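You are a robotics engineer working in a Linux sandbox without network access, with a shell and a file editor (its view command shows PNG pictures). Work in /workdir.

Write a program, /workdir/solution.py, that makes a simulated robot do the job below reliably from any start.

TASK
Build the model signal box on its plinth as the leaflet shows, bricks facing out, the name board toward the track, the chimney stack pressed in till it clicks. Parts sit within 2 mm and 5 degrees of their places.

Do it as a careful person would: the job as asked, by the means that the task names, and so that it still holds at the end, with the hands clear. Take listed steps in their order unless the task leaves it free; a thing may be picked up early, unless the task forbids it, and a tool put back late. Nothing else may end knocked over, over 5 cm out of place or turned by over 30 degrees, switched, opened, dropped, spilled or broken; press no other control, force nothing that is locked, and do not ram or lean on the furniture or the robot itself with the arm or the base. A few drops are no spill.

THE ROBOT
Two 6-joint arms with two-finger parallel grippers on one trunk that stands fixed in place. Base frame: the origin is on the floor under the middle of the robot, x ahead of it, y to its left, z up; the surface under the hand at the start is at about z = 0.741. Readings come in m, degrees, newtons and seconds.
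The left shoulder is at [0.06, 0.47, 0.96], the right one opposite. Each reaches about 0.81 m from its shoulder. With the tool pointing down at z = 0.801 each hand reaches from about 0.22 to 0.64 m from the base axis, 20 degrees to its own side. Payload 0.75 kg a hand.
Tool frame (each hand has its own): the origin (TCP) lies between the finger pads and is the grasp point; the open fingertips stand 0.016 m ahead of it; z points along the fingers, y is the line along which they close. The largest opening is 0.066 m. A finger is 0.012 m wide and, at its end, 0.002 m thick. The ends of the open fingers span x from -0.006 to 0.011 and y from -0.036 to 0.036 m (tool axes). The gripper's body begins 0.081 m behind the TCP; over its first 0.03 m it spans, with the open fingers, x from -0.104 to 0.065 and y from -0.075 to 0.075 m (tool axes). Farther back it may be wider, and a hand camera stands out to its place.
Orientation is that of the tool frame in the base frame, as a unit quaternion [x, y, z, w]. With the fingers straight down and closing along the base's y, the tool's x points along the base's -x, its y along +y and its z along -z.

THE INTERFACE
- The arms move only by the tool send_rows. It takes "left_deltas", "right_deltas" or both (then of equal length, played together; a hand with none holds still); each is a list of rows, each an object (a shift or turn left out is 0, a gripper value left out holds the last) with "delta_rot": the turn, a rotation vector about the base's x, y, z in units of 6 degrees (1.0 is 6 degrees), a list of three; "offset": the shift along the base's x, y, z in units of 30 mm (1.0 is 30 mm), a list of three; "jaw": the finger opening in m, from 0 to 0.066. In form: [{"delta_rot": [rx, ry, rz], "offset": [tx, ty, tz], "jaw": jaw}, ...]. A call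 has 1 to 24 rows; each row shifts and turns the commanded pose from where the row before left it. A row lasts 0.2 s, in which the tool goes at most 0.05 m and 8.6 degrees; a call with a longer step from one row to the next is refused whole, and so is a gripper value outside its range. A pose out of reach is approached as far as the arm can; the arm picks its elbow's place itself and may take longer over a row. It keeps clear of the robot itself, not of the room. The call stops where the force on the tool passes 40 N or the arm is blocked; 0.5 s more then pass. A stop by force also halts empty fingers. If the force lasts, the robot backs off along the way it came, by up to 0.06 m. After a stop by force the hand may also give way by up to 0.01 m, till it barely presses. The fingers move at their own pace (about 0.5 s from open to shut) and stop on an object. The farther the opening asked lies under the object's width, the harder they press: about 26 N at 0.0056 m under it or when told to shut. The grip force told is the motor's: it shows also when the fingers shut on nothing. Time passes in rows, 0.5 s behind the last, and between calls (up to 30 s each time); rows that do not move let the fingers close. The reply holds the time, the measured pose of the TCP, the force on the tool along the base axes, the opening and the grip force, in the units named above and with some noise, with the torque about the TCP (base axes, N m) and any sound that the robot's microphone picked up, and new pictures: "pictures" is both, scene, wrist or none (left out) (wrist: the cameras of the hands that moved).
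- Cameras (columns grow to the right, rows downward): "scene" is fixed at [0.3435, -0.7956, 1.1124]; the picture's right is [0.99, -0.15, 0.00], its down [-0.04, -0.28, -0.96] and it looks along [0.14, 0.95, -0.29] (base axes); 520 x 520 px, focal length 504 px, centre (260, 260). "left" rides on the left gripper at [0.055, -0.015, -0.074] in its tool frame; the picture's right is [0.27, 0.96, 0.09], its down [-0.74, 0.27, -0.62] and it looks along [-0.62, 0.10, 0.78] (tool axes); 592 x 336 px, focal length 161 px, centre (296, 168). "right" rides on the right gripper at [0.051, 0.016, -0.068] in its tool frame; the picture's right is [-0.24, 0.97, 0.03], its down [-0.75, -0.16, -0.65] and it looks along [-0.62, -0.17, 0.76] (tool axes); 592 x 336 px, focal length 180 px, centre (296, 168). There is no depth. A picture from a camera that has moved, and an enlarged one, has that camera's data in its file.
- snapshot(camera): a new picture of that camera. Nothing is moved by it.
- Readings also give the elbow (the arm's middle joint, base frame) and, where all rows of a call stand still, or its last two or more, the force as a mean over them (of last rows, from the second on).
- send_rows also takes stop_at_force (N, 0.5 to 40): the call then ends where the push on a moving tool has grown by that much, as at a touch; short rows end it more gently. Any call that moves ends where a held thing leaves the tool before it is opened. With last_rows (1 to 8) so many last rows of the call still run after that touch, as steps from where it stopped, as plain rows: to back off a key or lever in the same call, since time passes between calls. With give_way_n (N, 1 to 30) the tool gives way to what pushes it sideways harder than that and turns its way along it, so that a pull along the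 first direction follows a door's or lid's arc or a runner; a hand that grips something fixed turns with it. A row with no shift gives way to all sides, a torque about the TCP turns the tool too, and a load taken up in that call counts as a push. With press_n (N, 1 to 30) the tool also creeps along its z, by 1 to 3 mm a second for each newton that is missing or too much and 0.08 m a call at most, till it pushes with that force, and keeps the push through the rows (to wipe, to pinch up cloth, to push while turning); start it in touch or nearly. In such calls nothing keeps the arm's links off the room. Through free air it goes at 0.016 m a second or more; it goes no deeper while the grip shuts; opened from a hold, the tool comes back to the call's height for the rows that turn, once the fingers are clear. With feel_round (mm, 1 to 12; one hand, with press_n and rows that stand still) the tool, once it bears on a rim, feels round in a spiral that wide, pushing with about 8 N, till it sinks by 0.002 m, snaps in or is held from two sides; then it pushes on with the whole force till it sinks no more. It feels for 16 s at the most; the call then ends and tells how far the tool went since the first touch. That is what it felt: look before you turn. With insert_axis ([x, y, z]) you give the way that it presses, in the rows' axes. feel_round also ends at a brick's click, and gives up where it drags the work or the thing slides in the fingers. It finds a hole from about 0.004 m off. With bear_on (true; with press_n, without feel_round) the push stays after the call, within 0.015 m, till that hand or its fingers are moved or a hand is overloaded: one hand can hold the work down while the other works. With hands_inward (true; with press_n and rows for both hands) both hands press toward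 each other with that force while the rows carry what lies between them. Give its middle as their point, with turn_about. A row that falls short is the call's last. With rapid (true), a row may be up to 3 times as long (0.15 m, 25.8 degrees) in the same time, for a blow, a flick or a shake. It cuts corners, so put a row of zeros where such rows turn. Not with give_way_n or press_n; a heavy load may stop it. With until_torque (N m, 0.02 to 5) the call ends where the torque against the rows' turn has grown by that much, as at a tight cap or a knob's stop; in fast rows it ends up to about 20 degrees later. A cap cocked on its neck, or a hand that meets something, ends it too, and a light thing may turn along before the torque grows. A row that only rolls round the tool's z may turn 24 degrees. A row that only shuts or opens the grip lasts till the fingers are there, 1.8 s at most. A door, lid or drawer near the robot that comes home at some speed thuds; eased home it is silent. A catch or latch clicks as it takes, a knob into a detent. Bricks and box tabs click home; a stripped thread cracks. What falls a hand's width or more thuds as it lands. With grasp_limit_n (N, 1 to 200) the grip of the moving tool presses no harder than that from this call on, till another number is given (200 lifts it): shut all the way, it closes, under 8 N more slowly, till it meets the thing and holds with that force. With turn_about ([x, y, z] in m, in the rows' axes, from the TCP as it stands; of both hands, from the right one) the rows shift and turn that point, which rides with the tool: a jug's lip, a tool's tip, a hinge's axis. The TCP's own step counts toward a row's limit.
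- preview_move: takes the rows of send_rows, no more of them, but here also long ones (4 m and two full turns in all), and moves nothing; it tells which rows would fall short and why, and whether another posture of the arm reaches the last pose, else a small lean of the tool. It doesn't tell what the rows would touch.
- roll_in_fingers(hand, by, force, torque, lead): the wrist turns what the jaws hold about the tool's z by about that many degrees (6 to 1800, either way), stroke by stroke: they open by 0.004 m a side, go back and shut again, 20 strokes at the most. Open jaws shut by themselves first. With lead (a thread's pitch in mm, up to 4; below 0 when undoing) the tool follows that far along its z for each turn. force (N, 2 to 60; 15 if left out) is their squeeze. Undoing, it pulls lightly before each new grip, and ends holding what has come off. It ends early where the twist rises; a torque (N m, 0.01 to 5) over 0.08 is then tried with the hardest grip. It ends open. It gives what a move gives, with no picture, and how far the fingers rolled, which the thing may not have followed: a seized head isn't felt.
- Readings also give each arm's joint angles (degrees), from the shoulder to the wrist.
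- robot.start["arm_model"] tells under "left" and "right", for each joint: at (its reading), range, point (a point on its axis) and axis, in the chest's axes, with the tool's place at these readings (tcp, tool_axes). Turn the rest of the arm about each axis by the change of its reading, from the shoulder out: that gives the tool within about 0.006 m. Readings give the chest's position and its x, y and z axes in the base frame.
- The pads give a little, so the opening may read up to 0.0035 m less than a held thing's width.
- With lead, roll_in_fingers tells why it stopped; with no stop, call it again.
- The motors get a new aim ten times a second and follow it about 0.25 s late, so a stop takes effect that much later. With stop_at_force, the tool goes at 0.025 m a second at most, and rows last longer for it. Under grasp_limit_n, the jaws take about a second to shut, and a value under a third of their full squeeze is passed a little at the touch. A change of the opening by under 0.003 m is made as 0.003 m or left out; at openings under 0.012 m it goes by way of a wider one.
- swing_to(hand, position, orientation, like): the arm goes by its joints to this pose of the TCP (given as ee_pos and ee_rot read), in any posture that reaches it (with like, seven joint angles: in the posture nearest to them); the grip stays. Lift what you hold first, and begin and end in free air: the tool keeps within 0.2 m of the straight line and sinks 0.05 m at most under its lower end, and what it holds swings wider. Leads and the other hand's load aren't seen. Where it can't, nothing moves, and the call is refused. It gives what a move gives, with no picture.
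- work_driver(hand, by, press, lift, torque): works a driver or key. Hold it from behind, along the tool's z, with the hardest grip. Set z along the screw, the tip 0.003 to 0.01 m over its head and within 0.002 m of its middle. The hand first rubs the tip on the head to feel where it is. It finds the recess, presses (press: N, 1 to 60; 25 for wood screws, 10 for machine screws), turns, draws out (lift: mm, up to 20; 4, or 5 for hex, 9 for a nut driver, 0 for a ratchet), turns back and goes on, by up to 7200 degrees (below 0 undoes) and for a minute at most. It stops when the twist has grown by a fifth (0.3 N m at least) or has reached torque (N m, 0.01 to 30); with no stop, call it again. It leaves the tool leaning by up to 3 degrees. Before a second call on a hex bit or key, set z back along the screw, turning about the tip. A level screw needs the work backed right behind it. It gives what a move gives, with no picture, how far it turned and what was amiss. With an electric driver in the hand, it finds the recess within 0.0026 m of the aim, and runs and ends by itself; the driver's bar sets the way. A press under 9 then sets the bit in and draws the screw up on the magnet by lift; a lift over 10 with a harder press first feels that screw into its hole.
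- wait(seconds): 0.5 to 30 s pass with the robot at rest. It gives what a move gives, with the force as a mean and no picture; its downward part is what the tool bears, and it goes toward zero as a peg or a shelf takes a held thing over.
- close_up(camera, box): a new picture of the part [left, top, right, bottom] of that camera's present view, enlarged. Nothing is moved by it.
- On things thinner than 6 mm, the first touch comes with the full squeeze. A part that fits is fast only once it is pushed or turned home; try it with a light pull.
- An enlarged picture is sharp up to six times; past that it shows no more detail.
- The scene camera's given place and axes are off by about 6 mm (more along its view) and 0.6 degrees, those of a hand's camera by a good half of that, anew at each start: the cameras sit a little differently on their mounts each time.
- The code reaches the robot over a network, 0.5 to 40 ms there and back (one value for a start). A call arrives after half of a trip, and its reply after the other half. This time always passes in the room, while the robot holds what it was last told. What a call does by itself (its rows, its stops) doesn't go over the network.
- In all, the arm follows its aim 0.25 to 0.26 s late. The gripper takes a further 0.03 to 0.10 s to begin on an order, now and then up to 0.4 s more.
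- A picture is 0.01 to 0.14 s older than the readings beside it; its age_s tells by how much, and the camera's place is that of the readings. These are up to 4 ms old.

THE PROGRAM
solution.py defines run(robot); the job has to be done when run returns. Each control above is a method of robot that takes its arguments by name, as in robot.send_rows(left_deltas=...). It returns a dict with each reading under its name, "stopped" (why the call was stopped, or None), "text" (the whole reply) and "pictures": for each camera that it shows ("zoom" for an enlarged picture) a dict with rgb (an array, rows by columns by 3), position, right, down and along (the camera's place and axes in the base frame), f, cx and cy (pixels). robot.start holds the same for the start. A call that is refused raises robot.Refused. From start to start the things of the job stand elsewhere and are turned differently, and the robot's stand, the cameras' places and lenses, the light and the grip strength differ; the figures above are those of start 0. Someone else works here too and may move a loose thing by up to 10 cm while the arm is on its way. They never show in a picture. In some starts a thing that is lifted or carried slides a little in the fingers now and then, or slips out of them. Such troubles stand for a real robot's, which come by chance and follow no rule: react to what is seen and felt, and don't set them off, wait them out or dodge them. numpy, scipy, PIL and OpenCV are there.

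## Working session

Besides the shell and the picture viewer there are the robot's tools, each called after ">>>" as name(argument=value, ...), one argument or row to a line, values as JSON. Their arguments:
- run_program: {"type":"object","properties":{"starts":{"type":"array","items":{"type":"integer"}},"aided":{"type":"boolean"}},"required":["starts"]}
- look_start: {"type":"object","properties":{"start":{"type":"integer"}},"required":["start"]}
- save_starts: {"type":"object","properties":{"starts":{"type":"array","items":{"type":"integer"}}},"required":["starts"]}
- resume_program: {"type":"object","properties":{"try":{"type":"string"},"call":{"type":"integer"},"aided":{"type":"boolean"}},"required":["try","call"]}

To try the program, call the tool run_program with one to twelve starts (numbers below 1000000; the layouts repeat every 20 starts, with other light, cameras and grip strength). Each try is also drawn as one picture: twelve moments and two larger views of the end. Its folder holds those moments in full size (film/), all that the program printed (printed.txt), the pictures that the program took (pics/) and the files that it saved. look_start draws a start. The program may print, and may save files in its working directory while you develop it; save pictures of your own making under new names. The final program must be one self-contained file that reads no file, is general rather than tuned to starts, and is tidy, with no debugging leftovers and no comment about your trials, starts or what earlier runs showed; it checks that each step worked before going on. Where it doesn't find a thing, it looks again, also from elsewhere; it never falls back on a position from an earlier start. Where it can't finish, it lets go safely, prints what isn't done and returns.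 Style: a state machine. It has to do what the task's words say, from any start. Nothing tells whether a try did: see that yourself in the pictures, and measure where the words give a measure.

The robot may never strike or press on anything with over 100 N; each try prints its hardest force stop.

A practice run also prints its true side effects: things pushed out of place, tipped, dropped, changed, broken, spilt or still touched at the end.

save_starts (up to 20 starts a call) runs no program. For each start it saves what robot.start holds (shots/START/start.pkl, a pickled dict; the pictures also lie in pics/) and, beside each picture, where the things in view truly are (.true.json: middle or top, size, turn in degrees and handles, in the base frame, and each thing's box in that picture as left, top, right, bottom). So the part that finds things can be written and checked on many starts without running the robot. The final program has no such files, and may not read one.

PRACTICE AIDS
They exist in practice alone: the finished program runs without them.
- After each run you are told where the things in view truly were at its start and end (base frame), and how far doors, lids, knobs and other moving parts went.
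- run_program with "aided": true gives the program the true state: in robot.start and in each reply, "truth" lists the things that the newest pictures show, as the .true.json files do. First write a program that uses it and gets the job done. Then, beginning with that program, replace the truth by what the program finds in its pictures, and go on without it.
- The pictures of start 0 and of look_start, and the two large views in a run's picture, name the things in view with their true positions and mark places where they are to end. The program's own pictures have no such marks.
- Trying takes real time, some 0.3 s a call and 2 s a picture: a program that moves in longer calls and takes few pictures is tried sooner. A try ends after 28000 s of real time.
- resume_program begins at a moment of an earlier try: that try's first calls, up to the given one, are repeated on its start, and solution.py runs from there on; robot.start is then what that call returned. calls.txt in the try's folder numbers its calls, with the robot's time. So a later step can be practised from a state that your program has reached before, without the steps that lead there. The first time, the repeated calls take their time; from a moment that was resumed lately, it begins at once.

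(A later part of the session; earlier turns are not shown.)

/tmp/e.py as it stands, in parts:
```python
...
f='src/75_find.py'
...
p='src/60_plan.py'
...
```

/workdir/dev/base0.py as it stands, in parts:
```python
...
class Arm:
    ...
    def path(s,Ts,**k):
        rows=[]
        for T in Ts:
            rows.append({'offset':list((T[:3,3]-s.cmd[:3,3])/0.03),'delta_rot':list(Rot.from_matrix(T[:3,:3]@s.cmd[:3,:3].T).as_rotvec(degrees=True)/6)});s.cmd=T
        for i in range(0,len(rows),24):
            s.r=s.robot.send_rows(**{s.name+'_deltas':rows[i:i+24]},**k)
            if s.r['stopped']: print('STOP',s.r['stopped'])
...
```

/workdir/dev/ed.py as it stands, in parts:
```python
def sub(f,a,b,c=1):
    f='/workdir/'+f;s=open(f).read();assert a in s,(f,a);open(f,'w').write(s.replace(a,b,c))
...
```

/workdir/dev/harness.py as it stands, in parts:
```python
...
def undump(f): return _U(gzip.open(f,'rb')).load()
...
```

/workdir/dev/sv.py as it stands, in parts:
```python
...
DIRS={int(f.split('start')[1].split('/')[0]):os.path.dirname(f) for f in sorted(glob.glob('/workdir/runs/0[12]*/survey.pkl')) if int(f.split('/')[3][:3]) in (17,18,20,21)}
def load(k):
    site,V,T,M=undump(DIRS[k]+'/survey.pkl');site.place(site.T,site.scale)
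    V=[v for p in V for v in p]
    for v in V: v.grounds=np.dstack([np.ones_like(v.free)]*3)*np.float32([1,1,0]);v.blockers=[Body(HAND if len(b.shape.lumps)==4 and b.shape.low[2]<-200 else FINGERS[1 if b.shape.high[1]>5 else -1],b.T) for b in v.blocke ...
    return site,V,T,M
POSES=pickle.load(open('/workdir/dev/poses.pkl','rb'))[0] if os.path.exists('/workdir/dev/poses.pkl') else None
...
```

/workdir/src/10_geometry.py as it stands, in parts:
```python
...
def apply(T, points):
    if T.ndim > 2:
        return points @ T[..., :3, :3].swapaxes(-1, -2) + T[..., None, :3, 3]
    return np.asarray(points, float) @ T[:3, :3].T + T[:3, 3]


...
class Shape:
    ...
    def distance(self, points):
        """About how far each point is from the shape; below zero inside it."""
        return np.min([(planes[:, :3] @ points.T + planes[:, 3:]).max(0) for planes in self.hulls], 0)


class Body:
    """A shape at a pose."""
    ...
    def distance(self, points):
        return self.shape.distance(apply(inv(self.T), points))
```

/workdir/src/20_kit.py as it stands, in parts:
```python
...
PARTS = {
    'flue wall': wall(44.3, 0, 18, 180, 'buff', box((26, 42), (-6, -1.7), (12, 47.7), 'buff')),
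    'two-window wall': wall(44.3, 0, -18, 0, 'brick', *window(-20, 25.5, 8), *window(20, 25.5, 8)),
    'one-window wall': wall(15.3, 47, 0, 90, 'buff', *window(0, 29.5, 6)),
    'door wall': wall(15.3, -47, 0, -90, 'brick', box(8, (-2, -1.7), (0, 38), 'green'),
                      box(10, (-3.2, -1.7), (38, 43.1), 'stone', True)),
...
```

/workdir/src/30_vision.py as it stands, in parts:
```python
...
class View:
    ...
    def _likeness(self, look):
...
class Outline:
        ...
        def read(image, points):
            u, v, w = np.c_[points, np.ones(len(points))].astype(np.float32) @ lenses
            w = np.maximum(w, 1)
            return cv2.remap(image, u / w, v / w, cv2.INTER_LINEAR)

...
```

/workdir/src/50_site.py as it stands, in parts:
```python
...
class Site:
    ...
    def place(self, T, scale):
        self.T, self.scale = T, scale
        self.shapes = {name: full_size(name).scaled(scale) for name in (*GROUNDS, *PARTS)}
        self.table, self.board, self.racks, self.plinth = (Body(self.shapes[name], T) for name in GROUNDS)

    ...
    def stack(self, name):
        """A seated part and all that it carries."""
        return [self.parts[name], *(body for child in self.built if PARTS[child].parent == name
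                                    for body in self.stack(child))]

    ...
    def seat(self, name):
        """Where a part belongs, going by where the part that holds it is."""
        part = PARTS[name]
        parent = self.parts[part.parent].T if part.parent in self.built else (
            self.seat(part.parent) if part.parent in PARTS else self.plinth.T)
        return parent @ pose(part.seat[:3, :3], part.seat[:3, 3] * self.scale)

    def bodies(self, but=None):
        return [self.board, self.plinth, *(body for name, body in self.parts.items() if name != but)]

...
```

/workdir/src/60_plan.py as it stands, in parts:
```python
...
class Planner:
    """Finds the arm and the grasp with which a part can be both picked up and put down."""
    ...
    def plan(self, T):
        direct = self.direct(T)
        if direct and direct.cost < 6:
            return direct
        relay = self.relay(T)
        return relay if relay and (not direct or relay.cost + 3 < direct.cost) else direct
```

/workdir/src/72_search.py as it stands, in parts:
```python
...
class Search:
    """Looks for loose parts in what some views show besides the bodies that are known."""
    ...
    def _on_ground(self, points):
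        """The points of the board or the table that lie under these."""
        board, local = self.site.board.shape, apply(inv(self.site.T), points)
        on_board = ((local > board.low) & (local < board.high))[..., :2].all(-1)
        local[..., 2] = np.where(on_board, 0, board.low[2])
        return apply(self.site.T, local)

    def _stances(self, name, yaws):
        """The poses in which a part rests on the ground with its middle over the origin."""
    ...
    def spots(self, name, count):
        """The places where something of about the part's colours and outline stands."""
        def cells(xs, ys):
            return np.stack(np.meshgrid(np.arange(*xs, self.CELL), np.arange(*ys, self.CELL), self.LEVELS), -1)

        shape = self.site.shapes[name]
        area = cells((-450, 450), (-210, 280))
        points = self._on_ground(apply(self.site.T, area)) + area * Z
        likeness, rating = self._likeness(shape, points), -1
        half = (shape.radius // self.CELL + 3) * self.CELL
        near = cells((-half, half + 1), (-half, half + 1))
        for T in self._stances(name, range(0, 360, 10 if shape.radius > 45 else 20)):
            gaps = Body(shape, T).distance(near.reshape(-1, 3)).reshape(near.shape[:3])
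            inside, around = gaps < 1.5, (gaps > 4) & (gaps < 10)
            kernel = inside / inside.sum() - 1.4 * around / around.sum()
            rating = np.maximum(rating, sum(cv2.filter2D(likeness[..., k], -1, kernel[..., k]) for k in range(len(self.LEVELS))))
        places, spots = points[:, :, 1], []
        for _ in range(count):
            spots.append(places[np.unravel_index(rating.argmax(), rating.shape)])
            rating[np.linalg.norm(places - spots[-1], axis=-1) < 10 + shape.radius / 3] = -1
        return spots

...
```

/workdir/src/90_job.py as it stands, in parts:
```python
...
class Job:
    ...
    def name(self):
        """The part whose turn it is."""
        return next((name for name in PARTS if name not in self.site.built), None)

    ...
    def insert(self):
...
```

```bash
cd /workdir; cat src/75_find.py src/80_hands.py src/90_job.py; cat build.sh dev/e4.py
```

```text
class Finder:
    """Keeps what is known of the parts' and the plinth's poses in line with the pictures."""

    PATCHES = [(x, y) for x in (-340, -170, 0, 170, 340) for y in (-50, 140)]

    def __init__(self, rig):
        self.rig, self.site, self.cameras = rig, rig.site, rig.cameras

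    def views_of(self, points, distance, directions):
        views = [self.rig.look_at(points, direction, distance) for direction in directions]
        return [*views, self.cameras.close_on('scene', points)]

    def patch_views(self, patch):
        points = apply(self.site.T @ shift((*patch, 0)), list(itertools.product((-100, 100), (-105, 105), (-10, 30))))
        return self.views_of(points, 300, np.array([(-0.3, -0.6, 1), (0.4, 0.4, 1)]) @ self.site.T[:3, :3].T)

    def refine(self, name, views, reach):
        """Corrects the pose of a loose part as the last of the views has it, and tells whether it is there."""
        body, others = self.site.parts[name], self.site.bodies(but=name)
        found = scan(views, [body], [STILL], grid(shift(body.middle), reach, 1, range(-6, 7, 3)), 1.2, others)
        freedoms = [Freedom([body], shift(body.middle), (reach, reach, 0.7, 2, 2, 8)), *unsteady(views[:-1], 0.5)]
        fit = best_fit([STILL, found[0][1]], views, [body], others, freedoms)
        body.T = fit.motion @ body.T
        share, score = fit.share_of(views[-1]), sweep(views[-1:], [body], STILL[None], 1.2, others)[0]
        trace('refine', name, share, score, fit.x[0] * [1, 1, 1, 57, 57, 57])
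        show('refine', views, [body], others)
        return share + score > 0.68

    def views_at_seat(self, worker, points):
        """Views of these points, which lie at the building, from all the cameras that are in place."""
        wider = np.r_[points, self.site.ground_floor]
        others = ['scene', self.rig.watcher.name] if self.rig.watcher else ['scene']
        return [self.cameras.close_on(worker.name, points), *(self.cameras.close_on(name, wider) for name in others)]

    def track(self, views, others=()):
        """Follows the plinth, which slides easily, and the storeys within their play. Corrects the
        views and the arms by the building."""
        site, anchor = self.site, self.site.seat('floor')
        slide = Freedom(site.building, anchor, (10, 10, 0.01, 0.01, 0.01, 6))
        plays = [Freedom(site.stack(name), site.parts[name].T, (0.5, 0.5, 0.1, 0.1, 0.1, 0.5)) for name in site.storeys]

        def settled(start):
            start = Fit(views, site.building, others, [slide], (8, 5), start).motion
            return Fit(views, site.building, others, [slide, *plays, *unsteady(views)], (8, 5, 3, 2), start)

        fit = settled(STILL)
        for enough, reach, step, turns in ((0.72, 8, 1, (0,)), (0.66, 110, 3, range(-36, 37, 12))):
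            if fit.share < enough:
                trace('   searching', fit.share, reach)
                found = scan(views, [site.plinth, *map(site.parts.get, site.storeys)], grid(anchor, 0, 1, turns),
                             grid(anchor, reach, step, np.arange(-6, 6.1, step)), step, [*site.building, *others])
                fit = max(fit, settled(found[0][1]), key=lambda result: result.share)
        trace('slid', fit.share, fit.x[0, [0, 1, 5]] * [1, 1, 57], *(x for v in views for x in (fit.share_of(v), apply(fit.motion_of(v), anchor[:3, 3]) - anchor[:3, 3])), 'plays', *(tw(inv(site.seat(n)) @ site.parts[n].T)[:3] for n in site.storeys))
        if fit.share < 0.55:
            show('lost', views, site.building)
            raise Trouble('the plinth is not to be seen clearly')
        for body in site.building:
            body.T = fit.motion_of(body) @ body.T
        for view in views:
            if fit.share_of(view) > 0.55:
                view.move(fit.motion_of(view))
                if arm := self.rig.arms.get(view.camera):
                    arm.bias = fit.motion_of(view) @ arm.bias

    def seated(self, name, worker):
        """Looks whether a part that was let go in its seat does sit there."""
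        site, body = self.site, self.site.parts[name]
        views = self.views_at_seat(worker, np.r_[body.surroundings(12), site.ground_floor[4:]])
        self.track(views, [body])
        others, seat = site.bodies(but=name), site.seat(name)
        body.T = min((seat @ turn(Z, 360 * k / PARTS[name].folds) for k in range(PARTS[name].folds)),
                     key=lambda T: angle(T, body.T))
        lifts = np.arange(0, PARTS[name].depth + 2, 0.7)
        found = scan(views, [body], grid(seat, 0, 1, lifts=lifts[::6]), grid(seat, 1, 1, lifts=lifts[:6]), 1, others)
        fit = best_fit([found[0][1], STILL], views, [body], others, [Freedom([body], body.T, (1, 1, 5, 3, 3, 2))])
        off = np.linalg.norm(apply(fit.motion, body.middle) - body.middle)
        body.T = fit.motion @ body.T
        score = sweep(views, [body], STILL[None], 1, others)[0]
        trace('SEATED', name, fit.share, score, fit.x[0] * [1, 1, 1, 57, 57, 57])
        show('seated', views, [body, *others[1:]])
        return fit.share > 0.5 and off < 1.9 and angle(fit.motion, STILL) < 4.5


# ---------------------------------------------------------------------------------------------
# Handling the parts
# ---------------------------------------------------------------------------------------------

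class Hands:
    """Picks parts up, measures them in the fingers and puts them down."""

    def __init__(self, rig, finder):
        self.rig, self.site, self.cameras, self.finder = rig, rig.site, rig.cameras, finder

    def _approach(self, arm, body, orientation):
        """Brings the arm's camera near a body, with the tool turned like that."""
        relief = self.site.relief()
        for distance in range(int(110 + body.shape.radius), 400, 15):
            tool = arm.sight_pose(body.middle, orientation, distance)
            if self.rig.room_at(arm, tool, relief):
                return self.rig.travel(arm, tool)
        self.rig.travel(arm, shift(Z * 70) @ orientation)

    @staticmethod
    def _lower(arm, tool, heights):
        """Comes down to these heights above a pose, learning the arm's lag at each."""
        for height in heights:
            goal = shift(Z * height) @ tool
            arm.follow([goal], pace=max(apart(arm.tool, goal) / 6, 1.5), learn=min(height / 20, 0.6))
            trace('lower', height, tw(inv(shift(goal[:3, 3])) @ arm.tool @ inv(pose(goal[:3, :3]))), arm.lift)

    @staticmethod
    def rise(arm):
        start = arm.tool
        arm.follow([shift(Z * 25) @ start], pace=4, rest=0)
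        arm.follow([shift(Z * 70) @ start], pace=10)

    def pick(self, name, plan, wary):
        """Takes the part. If wary, it gives up at the least doubt that the part is still in its place."""
        arm, body = plan.arm, self.site.parts[name]
        taking = inv(body.T) @ plan.pick
        self._approach(arm, body, plan.pick)
        arm.grip(WIDE_OPEN)
        first = self.cameras.close_on(arm.name, body.surroundings(10))
        if not self.finder.refine(name, [first], 5) and wary:
            raise Trouble(f'the {name} is no longer where it was')
        self.rig.travel(arm, shift(Z * 45) @ body.T @ taking)
        self._lower(arm, body.T @ taking, (28,))
        if not self.finder.refine(name, [first, self.cameras.close_on(arm.name, body.surroundings(6))], 2) and wary:
            raise Trouble(f'the {name} is no longer where it was')
        arm.grip(plan.opening)
        self._lower(arm, body.T @ taking, (16, 6, 0))
        arm.grip(0)
        trace('closed', arm.opening, plan.width, arm.reply[arm.name + '_gripper_force'])
        if not min(0.8 * plan.width, plan.width - 2.2) < arm.opening < plan.width + 2.5:
            arm.grip(plan.opening)
            self.rise(arm)
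            raise Trouble(f'the fingers did not close on the {name}')
        self.rig.load = Load(arm, name, body.shape, arm.opening + 1, inv(arm.tool) @ body.T)
        del self.site.parts[name]
        self.rise(arm)
        self.measure_aloft()
        trace('grip vs plan', tw(self.rig.load.grip @ taking))

    def _measure(self, views, spread, doubt):
        """Corrects the pose of the part in the fingers, in which it may have slid and turned."""
        load = self.rig.load
        if not load.held:
            raise Trouble(f'the {load.name} has slipped out of the fingers')
        body, pinch = load.body, load.arm.tool @ shift(-Z * 4) @ turn(X, -90)
        terms = views, [body], self.site.bodies(), [Freedom([body], pinch, spread), *unsteady(views[1:], doubt)]
        fit = best_fit(nudges(pinch, spread[0]), *terms)
        for enough, reach, turns in ((0.8, 6, range(-8, 9, 8)), (0.65, 16, range(-88, 89, 8))):
            if fit.share < enough:
                found = scan(views, [body], grid(pinch, 0, 1, turns), grid(pinch, reach, 1, (-3, 0, 3)), 1.2)
                fit = best_fit([fit.motion, *(motion for _, motion in found[:3])], *terms)
        trace('measure', fit.share, np.array([fit.share_of(v) for v in views]), sweep(views, [body.moved(fit.motion)], STILL[None], 1.2, self.site.bodies())[0], fit.x[0] * [1, 1, 1, 57, 57, 57])
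        show('held', [v.moved(fit.motion_of(v)) for v in views], [body.moved(fit.motion), *self.site.building])
        if fit.share < 0.52:
            raise Trouble(f'it is not clear how the {load.name} lies in the fingers')
        load.grip = inv(load.arm.tool) @ fit.motion @ body.T

    def measure_aloft(self):
        load = self.rig.load
        self._measure([self.cameras.close_on(camera, load.body.surroundings(8)) for camera in (load.arm.name, 'scene')],
                      (2, 2, 1.5, 3, 3, 5), 1.5)

    def measure_at_seat(self):
        """Finds anew where the building stands and how the held part lies against it."""
        load = self.rig.load
        seat = Body(load.shape, self.site.seat(load.name))
        points = np.r_[load.body.surroundings(4), seat.surroundings(25 - seat.shape.radius / 3)]
        views = self.finder.views_at_seat(load.arm, points)
        self.finder.track(views, [load.body])
        self._measure(views, (1.5, 1.5, 0.7, 2, 1, 3), 0.25)

    def release(self, T, gap):
        """Lets go of the part, which should come to rest at that pose."""
        load = self.rig.load
        load.arm.grip(load.arm.opening + 1 + gap)
        self.site.parts[load.name], self.rig.load = Body(load.shape, T), None
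        self.rise(load.arm)
        load.arm.grip(WIDE_OPEN)

    def set_down(self, T):
        load = self.rig.load
        self.rig.travel(load.arm, shift(Z * 45) @ load.tool_for(T))
        self._lower(load.arm, load.tool_for(T), (25,))
        self.measure_aloft()
        self._lower(load.arm, shift(-Z * 0.7) @ load.tool_for(T), (14, 6, 0))
        self.release(T, 8)

    def press(self, name, spot, hardest):
        """Pushes straight down on a spot of a part with the shut fingers, harder and harder, till it
        clicks. Gives the arm that did it and whether there was a click."""
        body = self.site.parts[name]
        arm, tool = Planner(self.site, self.rig.arms.values(), name).touch(apply(body.T, spot))
        touching, clicked = inv(body.T) @ tool, False
        self.rig.travel(arm, shift(Z * 40) @ tool)
        self.rig.post_watcher(arm, apply(body.T, spot)[None])
        self._lower(arm, tool, (24,))
        self.finder.seated(name, arm)
        arm.grip(0)
        tool = body.T @ touching
        for _ in range(4):
            self._lower(arm, tool, (14, 8, 4, -1.5))
            if np.linalg.norm((arm.tool - tool)[:2, 3]) < 1.6:
                clicked = arm.bear_down(hardest)
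                break
            arm.follow([shift(Z * 22) @ arm.tool], pace=4)
        self.rise(arm)
        arm.grip(WIDE_OPEN)
        return arm, clicked


class Insertion:
    """Feeds the held part into its seat: tilted, one corner first, and only then upright.
    All poses here are in the seat's axes."""

    def __init__(self, hands, way):
        self.hands, self.site, self.load, self.way = hands, hands.site, hands.rig.load, way
        self.name, self.arm, self.part = self.load.name, self.load.arm, PARTS[self.load.name]
        self.rim = self.part.depth * self.site.scale
        self.foot = np.array([(1, 1, 0), (1, -1, 0), (-1, 1, 0), (-1, -1, 0)]) \
            * (*np.multiply(way.corner, self.part.foot), 0) * self.site.scale
        self.onward = np.multiply(way.corner, np.sign(self.part.inset))

    @property
    def now(self):
        return inv(self.site.seat(self.name)) @ self.load.body.T @ inv(self.way.fold)

    @property
    def depths(self):
        """How far each corner of the foot is under the rim; the first is the one that leads."""
        return self.rim - apply(self.now, self.foot)[:, 2]

    @property
    def to_go(self):
        """How far the leading corner still is from the seat's corner, in x and y."""
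        return (self.foot[0] - apply(self.now, self.foot[0]))[:2] * self.onward

    def _entry(self, height):
        return entry_pose(self.part, self.site.scale, self.way.corner, height)

    def _tool_for(self, T):
        return self.load.tool_for(self.site.seat(self.name) @ T @ self.way.fold)

    def _go(self, *poses, pace=1.0, learn=0.0):
        self.arm.follow([self._tool_for(T) for T in poses], pace, learn=learn)
        self._tell('go', poses[-1])

    def _tell(self, tag, T=None):
        trace('  ', tag, tw(self.now)[2:], 'togo', self.to_go, 'depths', self.depths,
              *(() if T is None else ('err', self.now[:3, 3] - T[:3, 3])), 'Fz', self.arm.lift)

    def _look(self):
        self.hands.measure_at_seat()
        self._tell('SEEN')

    def hover(self):
        self.hands.rig.travel(self.arm, self._tool_for(self._entry(32)))
        self.hands.rig.post_watcher(self.arm, apply(self.site.seat(self.name), self.foot + Z * (self.rim + 8)))

    def attempt(self):
        """Tells whether the part got deep enough to be let go; if not, it is lifted out again."""
        self._go(self._entry(18), pace=3, learn=0.7)
        self._go(self._entry(11), pace=2, learn=0.4)
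        self._look()
        if self._land() and self._slide_in() and self._sink():
            return True
        self._go(shift(Z * (max(self.depths.max(), 0) + 8)) @ self.now, self._entry(26), pace=2)
        return False

    def _astray(self):
        return self.depths[0] < 0.6 and (self.to_go < -0.3).any()

    def _land(self):
        for height in (7, 4.5, 2.5):
            self._go(self._entry(height), learn=0.25)
        for height in (-1.2, -2, -2.8):
            if self.depths[0] < 0.8 and not (height < -1.5 and self._astray()):
                self._go(self._entry(height))
        return not self._astray() and (self.to_go < np.abs(self.part.inset) * 1.5 + 1.4).all()

    def _slide_in(self):
        """Nudges the leading corner into the seat's, bearing down lightly, till the whole foot drops in.
        In a direction in which the foot is already caught, the push stays light."""
        for _ in range(3):
            beyond = np.full(2, 0.4)
            for _ in range(4):
                if self.depths.min() > 1 or self._astray():
                    break
                aside = (np.abs(self.part.inset) + beyond) * self.onward
                self._go(shift((*aside, 0)) @ self._entry(-max(self.depths[0], 0) - 1.8), pace=0.5)
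                beyond += 0.3 + 0.5 * np.clip(self.to_go, -0.4, 1)
                beyond = np.minimum(beyond, np.where(self.depths[[2, 1]] > 1.5, 1.5, 3))
            self._look()
            if self.depths.min() > 0.6 or self._astray():
                break
        return self.depths.min() > 0.1

    def _sink(self):
        """Rights the part and lowers it. Where it sticks, the push is eased and its pose measured anew."""
        shortfall, stalls = self.way.shortfall, 0
        while stalls < 3:
            upright, before = angle(self.now, STILL) < 2, self.now[2, 3]
            while True:
                stride = 7 if upright and self.depths.min() > 3 else 4
                goal = max(self.now[2, 3] - stride, shortfall - 0.5)
                self._go(shift(Z * goal), pace=1.5)
                if not upright or goal < shortfall or self.now[2, 3] > goal + 3:
                    break
            self._look()
            if self.now[2, 3] < min(shortfall + 3, self.rim - 2) and angle(self.now, STILL) < 4:
                return True
            if self.depths.min() < 0:
                break
            stalls += self.now[2, 3] > before - 1
        return False


# ---------------------------------------------------------------------------------------------
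# The job
# ---------------------------------------------------------------------------------------------

class State(enum.Enum):
    CALIBRATE = enum.auto()
    SURVEY = enum.auto()
    INSPECT = enum.auto()
    PICK = enum.auto()
    SET_DOWN = enum.auto()
    INSERT = enum.auto()
    CHECK = enum.auto()
    PRESS = enum.auto()
    RECOVER = enum.auto()
    FINISH = enum.auto()


class Job:
    """The state machine. Each state is a method that does its step and names the next state."""

    MOST_TROUBLES = 6    # with any one part

    def __init__(self, robot):
        self.site = Site()
        self.rig = Rig(robot, self.site)
        self.finder = Finder(self.rig)
        self.hands = Hands(self.rig, self.finder)
        self.plan, self.troubles = None, 0

    @property
    def name(self):
        """The part whose turn it is."""
        return next((name for name in PARTS if name not in self.site.built), None)

    def run(self, state=State.CALIBRATE):
        while state:
            watch(self, state)
            try:
                state = getattr(self, state.name.lower())()
            except Trouble as trouble:
                print(f'{state.name}: {trouble}')
                trace('TROUBLE', trouble)
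                self.troubles += 1
                state = State.RECOVER if self.troubles < self.MOST_TROUBLES else None

    def planner(self):
        return Planner(self.site, self.rig.arms.values(), self.name)

    def calibrate(self):
        self.rig.calibrate()
        return State.SURVEY

    def survey(self):
        self.finder.survey()
        return State.INSPECT

    def inspect(self):
        self.finder.inspect(self.name)
        self.plan = self.planner().plan(self.site.parts[self.name].T)
        if not self.plan:
            self.troubles = 99
            raise Trouble(f'neither hand can take the {self.name}')
        trace('=====', self.name, self.plan.arm.name, self.plan.cost, 'relay' if self.plan.stopover is not None else '', 'lean', np.degrees(np.arccos(-self.plan.pick[2, 2])), (inv(self.site.parts[self.name].T) @ self.plan.pick)[:3, 3])
        return State.PICK

    def pick(self):
        self.hands.pick(self.name, self.plan, self.troubles % 2 == 0)
        return State.INSERT if self.plan.stopover is None else State.SET_DOWN

    def set_down(self):
        self.hands.set_down(self.plan.stopover)
        return State.INSPECT

    def insert(self):
        load = self.rig.load
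        ways = self.planner().ways(load.arm, inv(load.grip), load.width)
        if not ways:
            raise Trouble(f'the {self.name} can not be seated as it is held')
        Insertion(self.hands, ways[0]).hover()
        for attempt in range(8):
            way = ways[attempt // 2 % len(ways)]
            trace('-- attempt', attempt, way.corner, way.shortfall, len(ways))
            if Insertion(self.hands, way).attempt():
                self.hands.release(self.site.seat(self.name) @ way.fold, Planner.RELEASE)
                return State.CHECK
        raise Trouble(f'the {self.name} does not go in')

    def check(self):
        if self.name == 'chimney':
            self.finder.seated(self.name, self.plan.arm)
            return State.PRESS
        if not self.finder.seated(self.name, self.plan.arm):
            raise Trouble(f'the {self.name} does not sit right')
        self.site.built.append(self.name)
        self.troubles = 0
        return State.INSPECT if self.name else State.FINISH

    def press(self):
        arm, clicked = self.hands.press(self.name, Z * self.site.shapes[self.name].high[2], 32)
        trace('PRESSED', clicked, self.finder.seated(self.name, arm))
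        print('clicked', clicked)
        return State.FINISH

    def recover(self):
        load = self.rig.load
        if load:
            self.hands.rise(load.arm)
            if load.held:
                self.hands.measure_aloft()
                return State.INSERT if self.plan.stopover is None else State.SET_DOWN
            self.rig.load = None
            load.arm.grip(WIDE_OPEN)
        return State.SURVEY

    def finish(self):
        for arm in self.rig.arms.values():
            self.rig.park(arm)


def run(robot):
    Job(robot).run()
#!/bin/sh
cd /workdir; cat src/*.py dev/common.py dev/harness.py dev/$1.py > solution.py; python -m py_compile solution.py

RESUME=RESUME_STATE=None
def truth_frame(job):
    if not hasattr(job,'M'): job.M=job.site.T@inv(tpose(truth_of('plinth')))
    return job.M
def watch(job,state):
    global JOB
    JOB=job;trace('STATE',state.name,job.name,'t',round(time.time()-T0),'cpu',round(time.process_time()-C0))
    if state.name in('INSPECT','INSERT','SURVEY','CHECK','PRESS'): keep(state.name,job,TAP.truth)
def _survey(s):
    M=truth_frame(JOB)
    if not s.site.parts:
        V=[s.patch_views(p) for p in s.PATCHES]
        dump((s.site,V,{n:truth_of(n) for n in PARTS},M),'survey.pkl')
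    else: s.cameras.whole('scene')
    for n in PARTS:
        if n not in s.site.built:
            old=s.site.parts.get(n);s.site.parts[n]=true_body(s.site,n,truth_of(n)).moved(M)
            if old and apart(old.T,s.site.parts[n].T)>3 or n==JOB.name: trace('TRUTH',truth_of(n))
def _inspect(s,n):
    b=s.site.parts[n];V=s.views_of(b.surroundings(15),140+b.shape.radius,[(-.6,.4,1),(.5,-.5,1)]);t=truth_of(n)
    dump((s.site,V,n,t,JOB.M),f'inspect{TAP.n:04d}.pkl')
    c=apply(JOB.M,np.array(t['centre'])*1000);others=s.site.bodies(but=n);B=Body(b.shape,shift(-b.shape.middle))
    f=scan(V,[B],[shift(c)@turn(Z,y+t['yaw'])@r for r in resting_turns(n) for y in range(0,360,15)],grid(shift(c),2,1,(-5,0,5)),1.5,others)
    b.T=f[0][1]@B.T if t['tilt']>10 else true_body(s.site,n,t).moved(JOB.M).T
    fit=Fit(V,[b],others,[Freedom([b],shift(b.middle),[3,3,3,10,10,10]),*unsteady(V)],(10,8,6,4,3,2));b.T=fit.motion@b.T
    trace('inspect',n,f[0][0],fit.share,'tilt',t['tilt']);show('inspect',V,[b],others)
Finder.survey=_survey;Finder.inspect=_inspect
def run(robot):
    global TAP,T0,C0
    T0,C0=time.time(),time.process_time();TAP=Tap(robot)
    try:
        if RESUME:
            job,TAP.truth=undump(RESUME);TAP.n=int(os.path.basename(RESUME)[1:5]);job.run(State[RESUME_STATE or RESUME.split('/')[-1][6:-4]])
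        else: Job(TAP).run()
    finally: save_log()
```

```bash
cd /workdir; cat dev/harness.py dev/sv.py dev/t23.py dev/t24.py dev/lib.py dev/common.py; cat /tmp/o1 /tmp/o2 | grep -E '^(9|19) '
```

```text
# ---- dev harness
import sys, os, traceback
class Tap:
    def __init__(s,robot,n0=0):
        s.robot=robot;s.start=robot.start;s.Refused=robot.Refused;s.n=n0;s.truth={};s.log=[]
        s.note(robot.start)
    def note(s,r):
        for t in r.get('truth') or []: s.truth[t['name']]=t
    def __getattr__(s,k):
        f=getattr(s.robot,k)
        def g(**a):
            r=f(**a);s.n+=1;s.note(r);s.last=r
            s.log.append((s.n,k,a,{**r,'pictures':{c:{**p,'rgb':cv2.imencode('.png',np.asarray(p['rgb']))[1]} for c,p in (r.get('pictures') or {}).items()}}))
            extra={x:y for x,y in r.items() if x not in KNOWN and not x.startswith(('left','right')) and 'times; it' not in x}
            if extra or r.get('stopped'): trace('REPLY',r.get('stopped'),extra)
            return r
        return g
KNOWN={'stopped','text','clock','chest position','chest axes','pictures','arm_model','truth'}
TAP=None
def fmt(x):
    if isinstance(x,(float,np.floating)): return f'{x:.2f}'
    if isinstance(x,np.ndarray) and x.ndim==1: return '['+' '.join(f'{v:.2f}' for v in x)+']'
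    return str(x)
def trace(*a): print(f'#{TAP.n if TAP else 0}',*map(fmt,a),file=open('trace.txt','a') if TAP else None)
class _P(pickle.Pickler):
    def persistent_id(s,o):
        if isinstance(o,Tap): return 'TAP'
        if isinstance(o,type) and o.__module__==__name__ and globals().get(o.__name__) is o: return o.__name__
    def reducer_override(s,o):
        if isinstance(o,View):
            o=copy.copy(o);o._cache={};return o.__reduce_ex__(4)
        if isinstance(o,(Relief,Planner)): return type(None),()
        return NotImplemented
class _U(pickle.Unpickler):
    def persistent_load(s,k): return globals()[k]
import gzip
def dump(o,f):
    with gzip.open(f,'wb',1) as h: _P(h).dump(o)
def undump(f): return _U(gzip.open(f,'rb')).load()
def keep(tag,*o): dump(o,f'k{TAP.n:04d}_{tag}.pkl')
def show(tag,views,bodies,others=()):
    ims=[draw(v,bodies,1,others) for v in views];h=max(i.shape[0] for i in ims)
    cv2.imwrite(f'v{TAP.n:04d}_{tag}.jpg',np.hstack([np.pad(i,((0,h-i.shape[0]),(0,0),(0,0))) for i in ims])[...,::-1])
def truth_of(name): return TAP.truth[TN.get(name,name)]

class Replay:
    Refused=ValueError
    def __init__(s,d,n=0):
        s.start,log=pickle.load(open(f'/workdir/runs/{d}/log.pkl','rb'));s.log=[l for l in log if l[0]>n]
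    def __getattr__(s,k):
        def g(**a):
            while True:
                if k!='close_up' and s.log[0][1]=='close_up': return s.prev
                n,kk,_,r=s.log.pop(0)
                if kk==k: break
            if k!='close_up': s.prev=r
            TAP.n=n-1
            return {**r,'pictures':{c:{**p,'rgb':cv2.imdecode(p['rgb'],1)} for c,p in r['pictures'].items()}}
        return g
def save_log(): pickle.dump((dict(TAP.start),TAP.log),open('log.pkl','wb'))
from lib import *
import lib
DIRS={int(f.split('start')[1].split('/')[0]):os.path.dirname(f) for f in sorted(glob.glob('/workdir/runs/0[12]*/survey.pkl')) if int(f.split('/')[3][:3]) in (17,18,20,21)}
def load(k):
    site,V,T,M=undump(DIRS[k]+'/survey.pkl');site.place(site.T,site.scale)
    V=[v for p in V for v in p]
    for v in V: v.grounds=np.dstack([np.ones_like(v.free)]*3)*np.float32([1,1,0]);v.blockers=[Body(HAND if len(b.shape.lumps)==4 and b.shape.low[2]<-200 else FINGERS[1 if b.shape.high[1]>5 else -1],b.T) for b in v.blockers];v.mask([]);v.balance([site.table,site.board,site.plinth])
    return site,V,T,M
POSES=pickle.load(open('/workdir/dev/poses.pkl','rb'))[0] if os.path.exists('/workdir/dev/poses.pkl') else None
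def err(site,n,T,T0):
    m=site.shapes[n].middle;f=PARTS[n].folds
    return np.linalg.norm(apply(T,m)-apply(T0,m)),min(angle(T,T0@turn(Z,360*k/f)) for k in range(f))
from sv import *
ORDER=['roof','floor','cabin','stairs','lever frame','stove','two-window wall','flue wall','desk','door wall','chimney','one-window wall']
for k in map(int,sys.argv[1:]):
    site,V,T,M=load(k);out=[];t0=time.time()
    for n in ORDER+ORDER:
        if n in site.parts: continue
        S=Search(site,V,site.bodies());sh=site.shapes[n]
        sp=S.spots(n,6);c=apply(POSES[k,n],sh.middle);d=[np.linalg.norm((s-c)[:2]) for s in sp]
        m=S.match(n,sp,[o for o in PARTS if o!=n and PARTS[o].foot==PARTS[n].foot and o not in site.parts]);n=m.name;e,a=err(site,n,m.T,POSES[k,n])
        site.parts[n]=Body(site.shapes[n],m.T)
        out.append(f'{n[:4]} {np.argmin(d)}:{min(d):.0f} {m.quality:.2f}'+(f' **{e:.0f}/{a:.0f}**' if e>4.5 or a>6 else '')+' |')
    print(k,*out,round(time.time()-t0),flush=True)
    pickle.dump({n:b.T for n,b in site.parts.items()},open(f'/workdir/dev/found{k}.pkl','wb'))
from sv import *
ORDER=['roof','floor','cabin','two-window wall','stairs','flue wall','lever frame','door wall','one-window wall','stove','desk','chimney']
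ims=[]
for a in sys.argv[1:]:
    k,q=a.split(':');k=int(k)
    site,V,T,M=load(k)
    for n in ORDER:
        sh=site.shapes[n]
        if n.startswith(q): break
        site.parts[n]=Body(sh,POSES[k,n])
    S=Search(site,V,site.bodies());m=S.match(n,S.spots(n,4),6+sh.radius*.1);b=Body(sh,m.T);print(m.quality,apply(inv(site.T),b.middle))
    for v in (S._views_of(b.middle)*5)[:5]:
        c=v.project(b.middle)*2;im=np.pad(draw(v,[b],2,site.bodies()),((150,150),(150,150),(0,0)));x,y=c.astype(int);ims.append(im[y:y+300,x:x+300])
mont(ims,'/tmp/a.png',5,1)
import glob,sys,pickle,time,json,os
sys.path.insert(0,'/workdir')
from mont import mont
for f in sorted(glob.glob('/workdir/src/*.py')): exec(compile(open(f).read(),f,'exec'))
exec(open('/workdir/dev/common.py').read())
exec(compile(open('/workdir/dev/harness.py').read(),'harness','exec'))

import pickle,time
np.set_printoptions(precision=2,suppress=True,linewidth=200)
TN={'floor':'socketed floor','stairs':'green stair unit','desk':'model desk','stove':'model stove','cabin':'glazed cabin','roof':'slate roof','chimney':'brick chimney stack','plinth':'signal box plinth','board':'signal box kit board'}
def tpose(t): return pose(rot([0,0,np.radians(t['yaw'])]),[t['centre'][0]*1000,t['centre'][1]*1000,t['foot_top_z'][0]*1000])
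def tw(T): return twist(T)*[1,1,1,57.3,57.3,57.3]
def draw(v,bs,sc=1,others=(),g=0.75):
    im=cv2.resize((255*(v.rgb/255.)**g).astype(np.uint8),None,fx=sc,fy=sc,interpolation=cv2.INTER_CUBIC)
    for i,b in enumerate(bs):
        o=Outline(v,b,(*v.blockers,*bs,*others),6)
        for p,d in zip(o.pixels,o.along): cv2.line(im,tuple((((p-d*.25+.5)*sc-.5)*16).astype(int)),tuple((((p+d*.25+.5)*sc-.5)*16).astype(int)),(0,255,255) if i else (255,0,255),1,cv2.LINE_AA,4)
    return im
def true_body(site,name,t):
    sh=site.shapes[name];c=np.array(t['centre'])*1000
    if t['tilt']<10: return Body(sh,shift(c)@turn(Z,t['yaw'])@shift(-sh.middle))
    if t['tilt']>50: return Body(sh,shift(c)@turn(Z,t['yaw'])@resting_turns(name)[1]@shift(-sh.middle))
    return Body(sh,shift(c)@turn(Z,t['yaw'])@shift(-sh.middle))
9 roof 0:4 2.13 | floo 0:3 2.02 | cabi 0:1 1.59 | stai 0:1 1.45 | leve 0:2 1.61 | stov 0:2 2.03 | two- 0:1 1.53 | flue 0:1 1.62 | desk 0:2 1.95 | door 0:1 1.53 | chim 0:1 1.61 | one- 0:4 1.75 | 58
19 roof 0:3 2.18 | floo 0:2 1.78 | cabi 1:294 -0.15 **312/25** | stai 0:5 1.60 | leve 0:1 1.65 | stov 0:1 1.74 | two- 2:6 1.19 | flue 0:3 0.83 **5/5** | desk 0:1 1.67 | door 0:1 1.22 | chim 0:6 1.26 | one- 0:5 1.41 | 61
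```

```bash
cd /workdir/dev && export OMP_NUM_THREADS=1 && python - <<'E'
import sys; sys.path.insert(0,'/workdir/dev')
from ed import *
print(open('/workdir/dev/ed.py').read())
E
```

```text
def sub(f,a,b,c=1):
    f='/workdir/'+f;s=open(f).read();assert a in s,(f,a);open(f,'w').write(s.replace(a,b,c))
def cut(f,a,b,new):
    f='/workdir/'+f;s=open(f).read();i=s.index(a);j=s.index(b,i) if b else len(s);open(f,'w').write(s[:i]+new+s[j:])
```

```bash
cd /workdir/dev && export OMP_NUM_THREADS=1 && python - <<'E'
import sys; sys.path.insert(0,'/workdir/dev')
from ed import *
sub('src/72_search.py','''            gaps = Body(shape, T).distance(near.reshape(-1, 3)).reshape(near.shape[:3])
            inside, around = gaps < 1.5, (gaps > 4) & (gaps < 10)
''','''            inside = Body(shape, T).distance(near.reshape(-1, 3)).reshape(near.shape[:3]) < 1.5
            hull = ConvexHull(apply(T, shape.corners)).equations
            around = np.abs((near @ hull[:, :3].T + hull[:, 3]).max(-1) - 7) < 3
''')
E
cat > t26.py <<'E'
from sv import *
for k in map(int,sys.argv[2:]):
    site,V,T,M=load(k);n=sys.argv[1]
    for o in ('roof','floor'): site.parts[o]=Body(site.shapes[o],POSES[k,o])
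    S=Search(site,V,site.bodies());sh=site.shapes[n]
    sp=S.spots(n,6);c=apply(POSES[k,n],sh.middle);d=[np.linalg.norm((s-c)[:2]) for s in sp]
    print(k,np.array(d).round())
E
python t26.py cabin 0 1 2 3 4 & python t26.py cabin 5 6 12 13 19; wait
```

```text
5 [247. 243. 247.  73.  24. 149.]
6 [  1. 173. 167. 163. 331. 142.]
12 [307. 127. 300. 135. 105.   6.]
13 [547. 387. 552. 550. 388. 357.]
19 [  4. 324.  33. 153. 324.  32.]
0 [ 36.   4. 395.  29.  58. 185.]
1 [  1. 266.  99.  36.  54.  29.]
2 [  3.  91. 285. 117.  36.  83.]
3 [251. 258. 266.  10. 297. 335.]
4 [124.   3. 491. 503. 146. 267.]
```

```bash
cd /workdir/dev && export OMP_NUM_THREADS=1 && cat > t26.py <<'E'
from sv import *
ORDER=['roof','floor','cabin','stairs','lever frame','stove','two-window wall','flue wall','desk','door wall','chimney','one-window wall']
FS=[lambda i,a:i-a,lambda i,a:i-1.2*a,lambda i,a:(i-a)/(i+a+.5),lambda i,a:(i-a)/(a+.3),lambda i,a:(i-a)/(a+.6)]
def spots(self,name,count):
        def cells(xs, ys):
            return np.stack(np.meshgrid(np.arange(*xs, self.CELL), np.arange(*ys, self.CELL), self.LEVELS), -1)
        shape = self.site.shapes[name]
        area = cells((-450, 450), (-210, 280))
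        points = self._on_ground(apply(self.site.T, area)) + area * Z
        likeness, rating = self._likeness(shape, points), [-1]*len(FS)
        half = (shape.radius // self.CELL + 3) * self.CELL
        near = cells((-half, half + 1), (-half, half + 1))
        for T in self._stances(name, range(0, 360, 10 if shape.radius > 45 else 20)):
            inside = Body(shape, T).distance(near.reshape(-1, 3)).reshape(near.shape[:3]) < 1.5
            hull = ConvexHull(apply(T, shape.corners)).equations
            around = np.abs((near @ hull[:, :3].T + hull[:, 3]).max(-1) - 7) < 3
            i,a=(sum(cv2.filter2D(likeness[..., k], -1, K[..., k]/K.sum()) for k in range(4)) for K in (inside,around))
            rating=[np.maximum(r,f(i,a)) for r,f in zip(rating,FS)]
        out=[]
        for r in rating:
            places, spots = points[:, :, 1], []
            for _ in range(count):
                spots.append(places[np.unravel_index(r.argmax(), r.shape)])
                r[np.linalg.norm(places - spots[-1], axis=-1) < 10 + shape.radius / 3] = -1
            out.append(spots)
        return np.array(out)
for k in map(int,sys.argv[1:]):
    site,V,T,M=load(k);out=[]
    for n in ORDER:
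        S=Search(site,V,site.bodies());sh=site.shapes[n]
        sp=spots(S,n,10);c=apply(POSES[k,n],sh.middle);d=np.linalg.norm((sp-c)[...,:2],axis=-1)<7+sh.radius/10
        out.append(n[:4]+' '+''.join(str(r.argmax()) if r.any() else 'X' for r in d))
        site.parts[n]=Body(sh,POSES[k,n])
    print(k,*[o for o in out if not o.endswith('00000')],flush=True)
E
python t26.py $(seq 0 9) >/tmp/o1 & python t26.py $(seq 10 19) >/tmp/o2; wait; cat /tmp/o1 /tmp/o2
```

```text
0 cabi 00XX0 door 21111
1 stai 00XX0
2 stai 00110 two- 00100
3 cabi 12322 stai 00111 flue 02552 door 10000 one- 21111
4 floo 14254 cabi 00111 stai 00100
5 cabi 1XXXX flue 00221 door 32222
6 door 11111
7 flue XXXXX
8 door 22222
9
10 door 22222
11 two- XXXXX door 32222
12 cabi 02442 door 22111
13 cabi 13XX4 stai 7XXXX two- 00111 door 32111
14 floo 02222 stai 00110 flue 01222 desk 11000 door 11111
15 door 11111
16 stai 00320 door 01111
17 desk 11000 door 11001
18 stai 00100 door 10000
19 stai 11111
```

```bash
cd /workdir/dev && export OMP_NUM_THREADS=1 && python - <<'E'
import sys; sys.path.insert(0,'/workdir/dev')
from ed import *
sub('src/72_search.py','- 1.4 * around / around.sum()','- around / around.sum()')
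sub('dev/t23.py','S.spots(n,6)','S.spots(n,8)')
E
nohup python t23.py $(seq 0 19) > /tmp/o1 2>&1 &
cat > t11.py <<'E'
from sv import *
def loadjob(k):
    f=sorted(glob.glob(DIRS[k]+'/k*_INSPECT.pkl')+glob.glob(DIRS[k]+'/k*_SURVEY.pkl'))[0]
    job,_=undump(f);site=job.site;site.place(site.T,site.scale)
    site.parts={n:Body(site.shapes[n],POSES[k,n]) for n in PARTS};site.built=[]
    return job
def upto(job,name):
    site=job.site
    for n in PARTS:
        if n==name: break
        site.parts[n]=Body(site.shapes[n],site.seat(n));site.built.append(n)
if __name__=='__main__':
  for k in map(int,sys.argv[1:]):
    job=loadjob(k);site=job.site;out=[]
    for n in PARTS:
        t0=time.time();P=Planner(site,job.rig.arms.values(),n);p=P.plan(site.parts[n].T)
        out.append(f'{n[:4]} '+(f'{p.arm.name[0]}{"R" if p.stopover is not None else ""} {p.cost:.1f}' if p else '**NONE**')+(f' ({time.time()-t0:.0f}s)' if time.time()-t0>6 else '')+' |')
        site.parts[n]=Body(site.shapes[n],site.seat(n));site.built.append(n)
    print(k,*out,flush=True)
E
ls ../runs/021_start*/ | head -30; python t11.py $(seq 0 19)
```

```text
../runs/021_start16/:
calls.txt
film
film.png
inspect0191.pkl
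inspect0198.pkl
inspect0205.pkl
inspect0212.pkl
inspect0221.pkl
inspect0226.pkl
inspect0237.pkl
inspect0244.pkl
inspect0251.pkl
inspect0259.pkl
inspect0268.pkl
inspect0277.pkl
k0183_INSPECT.pkl
leaflet-110.png
leaflet110.png
log.pkl
pics
printed.txt
solution.py
survey.pkl
trace.txt
v0007_fingers.jpg
v0010_fingers.jpg
v0013_fingers.jpg
v0058_fingers.jpg
v0061_fingers.jpg
0 flue l 0.7 | two- l 0.6 | one- l 2.0 | door l 1.0 | floo lR 8.4 | stai r 0.9 | desk r 2.0 | stov r 1.8 | leve r 6.4 | cabi r 1.1 | roof r 1.8 | chim rR 7.4 |
1 flue l 0.9 | two- l 0.7 | one- l 2.1 | door l 1.2 | floo lR 9.7 | stai r 2.2 | desk r 2.0 | stov l 1.6 | leve rR 3.5 | cabi r 2.6 | roof r 2.9 | chim l 2.9 |
2 flue l 1.0 | two- l 1.0 | one- l 2.1 | door l 1.3 | floo rR 3.6 | stai r 0.9 | desk l 5.6 | stov l 3.8 | leve lR 5.1 | cabi r 1.0 | roof r 1.3 | chim lR 12.9 |
3 flue l 2.2 | two- l 1.3 | one- r 2.5 | door l 2.0 | floo rR 6.4 | stai r 0.6 | desk r 0.3 | stov r 0.5 | leve r 1.6 | cabi r 0.7 | roof r 0.8 | chim r 4.5 |
4 flue l 1.7 | two- l 1.4 | one- l 2.9 | door l 1.2 | floo **NONE** | stai r 1.0 | desk r 1.1 | stov r 2.5 | leve r 2.7 | cabi r 2.1 | roof r 1.9 | chim l 3.5 |
5 flue l 1.9 | two- l 1.3 | one- l 4.0 | door l 1.6 | floo **NONE** | stai r 0.8 | desk r 0.7 | stov r 1.2 | leve r 3.5 | cabi r 2.0 | roof r 1.4 | chim l 3.7 |
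6 flue lR 2.2 | two- l 3.5 | one- lR 2.3 | door l 2.3 | floo rR 7.6 | stai r 0.7 | desk r 0.8 | stov r 3.8 | leve r 5.7 | cabi r 1.2 | roof r 1.1 | chim l 6.0 |
7 flue l 2.9 | two- l 1.7 | one- l 4.1 | door l 1.9 | floo rR 8.9 | stai r 0.8 | desk r 0.7 | stov r 1.0 | leve r 2.4 | cabi r 1.6 | roof r 1.5 | chim **NONE** |
8 flue l 0.9 | two- l 0.8 | one- l 2.3 | door l 1.2 | floo l 1.6 | stai r 1.7 | desk r 3.4 | stov l 1.6 | leve l 1.5 | cabi lR 4.4 | roof r 2.3 | chim r 3.8 |
9 flue l 1.6 | two- l 1.3 | one- l 3.5 | door l 1.5 | floo lR 8.9 | stai r 1.7 | desk r 2.1 | stov l 1.9 | leve l 2.3 | cabi rR 4.9 | roof rR 3.2 | chim l 4.3 |
10 flue l 4.5 | two- l 1.9 | one- r 2.0 | door l 2.6 | floo r 1.9 | stai r 0.5 | desk r 0.6 | stov r 0.9 | leve r 1.5 | cabi r 0.4 | roof r 1.2 | chim rR 12.3 |
11 flue r 4.2 | two- l 2.5 | one- r 1.9 | door l 3.2 | floo r 1.5 | stai r 0.4 | desk r 1.8 | stov r 0.4 | leve r 1.3 | cabi r 0.3 | roof r 0.8 | chim r 6.4 |
12 flue l 0.7 | two- l 0.7 | one- l 2.1 | door l 1.2 | floo lR 7.0 | stai r 1.2 | desk r 1.0 | stov r 2.3 | leve r 2.4 | cabi r 3.0 | roof r 1.5 | chim l 3.0 |
13 flue l 0.5 | two- l 0.4 | one- l 1.6 | door l 1.2 | floo l 3.9 | stai r 2.3 | desk l 1.1 | stov l 2.1 | leve r 4.8 | cabi l 1.0 | roof r 5.6 | chim l 3.3 |
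14 flue l 3.9 | two- l 2.2 | one- lR 2.8 | door l 2.6 | floo **NONE** | stai r 2.8 | desk r 0.9 | stov r 1.7 | leve r 3.1 | cabi r 3.5 | roof r 1.6 | chim lR 11.1 |
15 flue l 0.5 | two- l 0.4 | one- l 1.4 | door l 1.1 | floo l 3.8 | stai r 0.8 | desk r 0.7 | stov r 1.4 | leve l 1.7 | cabi r 1.1 | roof r 1.4 | chim l 5.0 |
16 flue l 0.4 | two- l 0.4 | one- l 1.6 | door l 1.2 | floo rR 12.1 | stai r 1.7 | desk l 0.6 | stov r 3.9 | leve rR 3.0 | cabi l 0.9 | roof r 5.0 | chim l 2.9 |
17 flue l 1.0 | two- l 0.7 | one- l 2.5 | door l 1.3 | floo **NONE** | stai r 1.3 | desk r 0.9 | stov rR 5.7 | leve r 2.2 | cabi r 5.9 | roof r 2.1 | chim l 4.4 |
18 flue l 0.4 | two- l 0.2 | one- l 1.1 | door l 1.1 | floo l 1.2 | stai r 1.5 | desk l 1.9 | stov r 3.7 | leve l 2.8 | cabi l 2.4 | roof l 2.2 | chim **NONE** |
19 flue l 0.7 | two- l 0.7 | one- l 2.1 | door l 1.2 | floo l 1.9 | stai r 0.6 | desk r 0.7 | stov r 1.3 | leve r 2.3 | cabi r 1.3 | roof r 1.5 | chim rR 14.3 |
```

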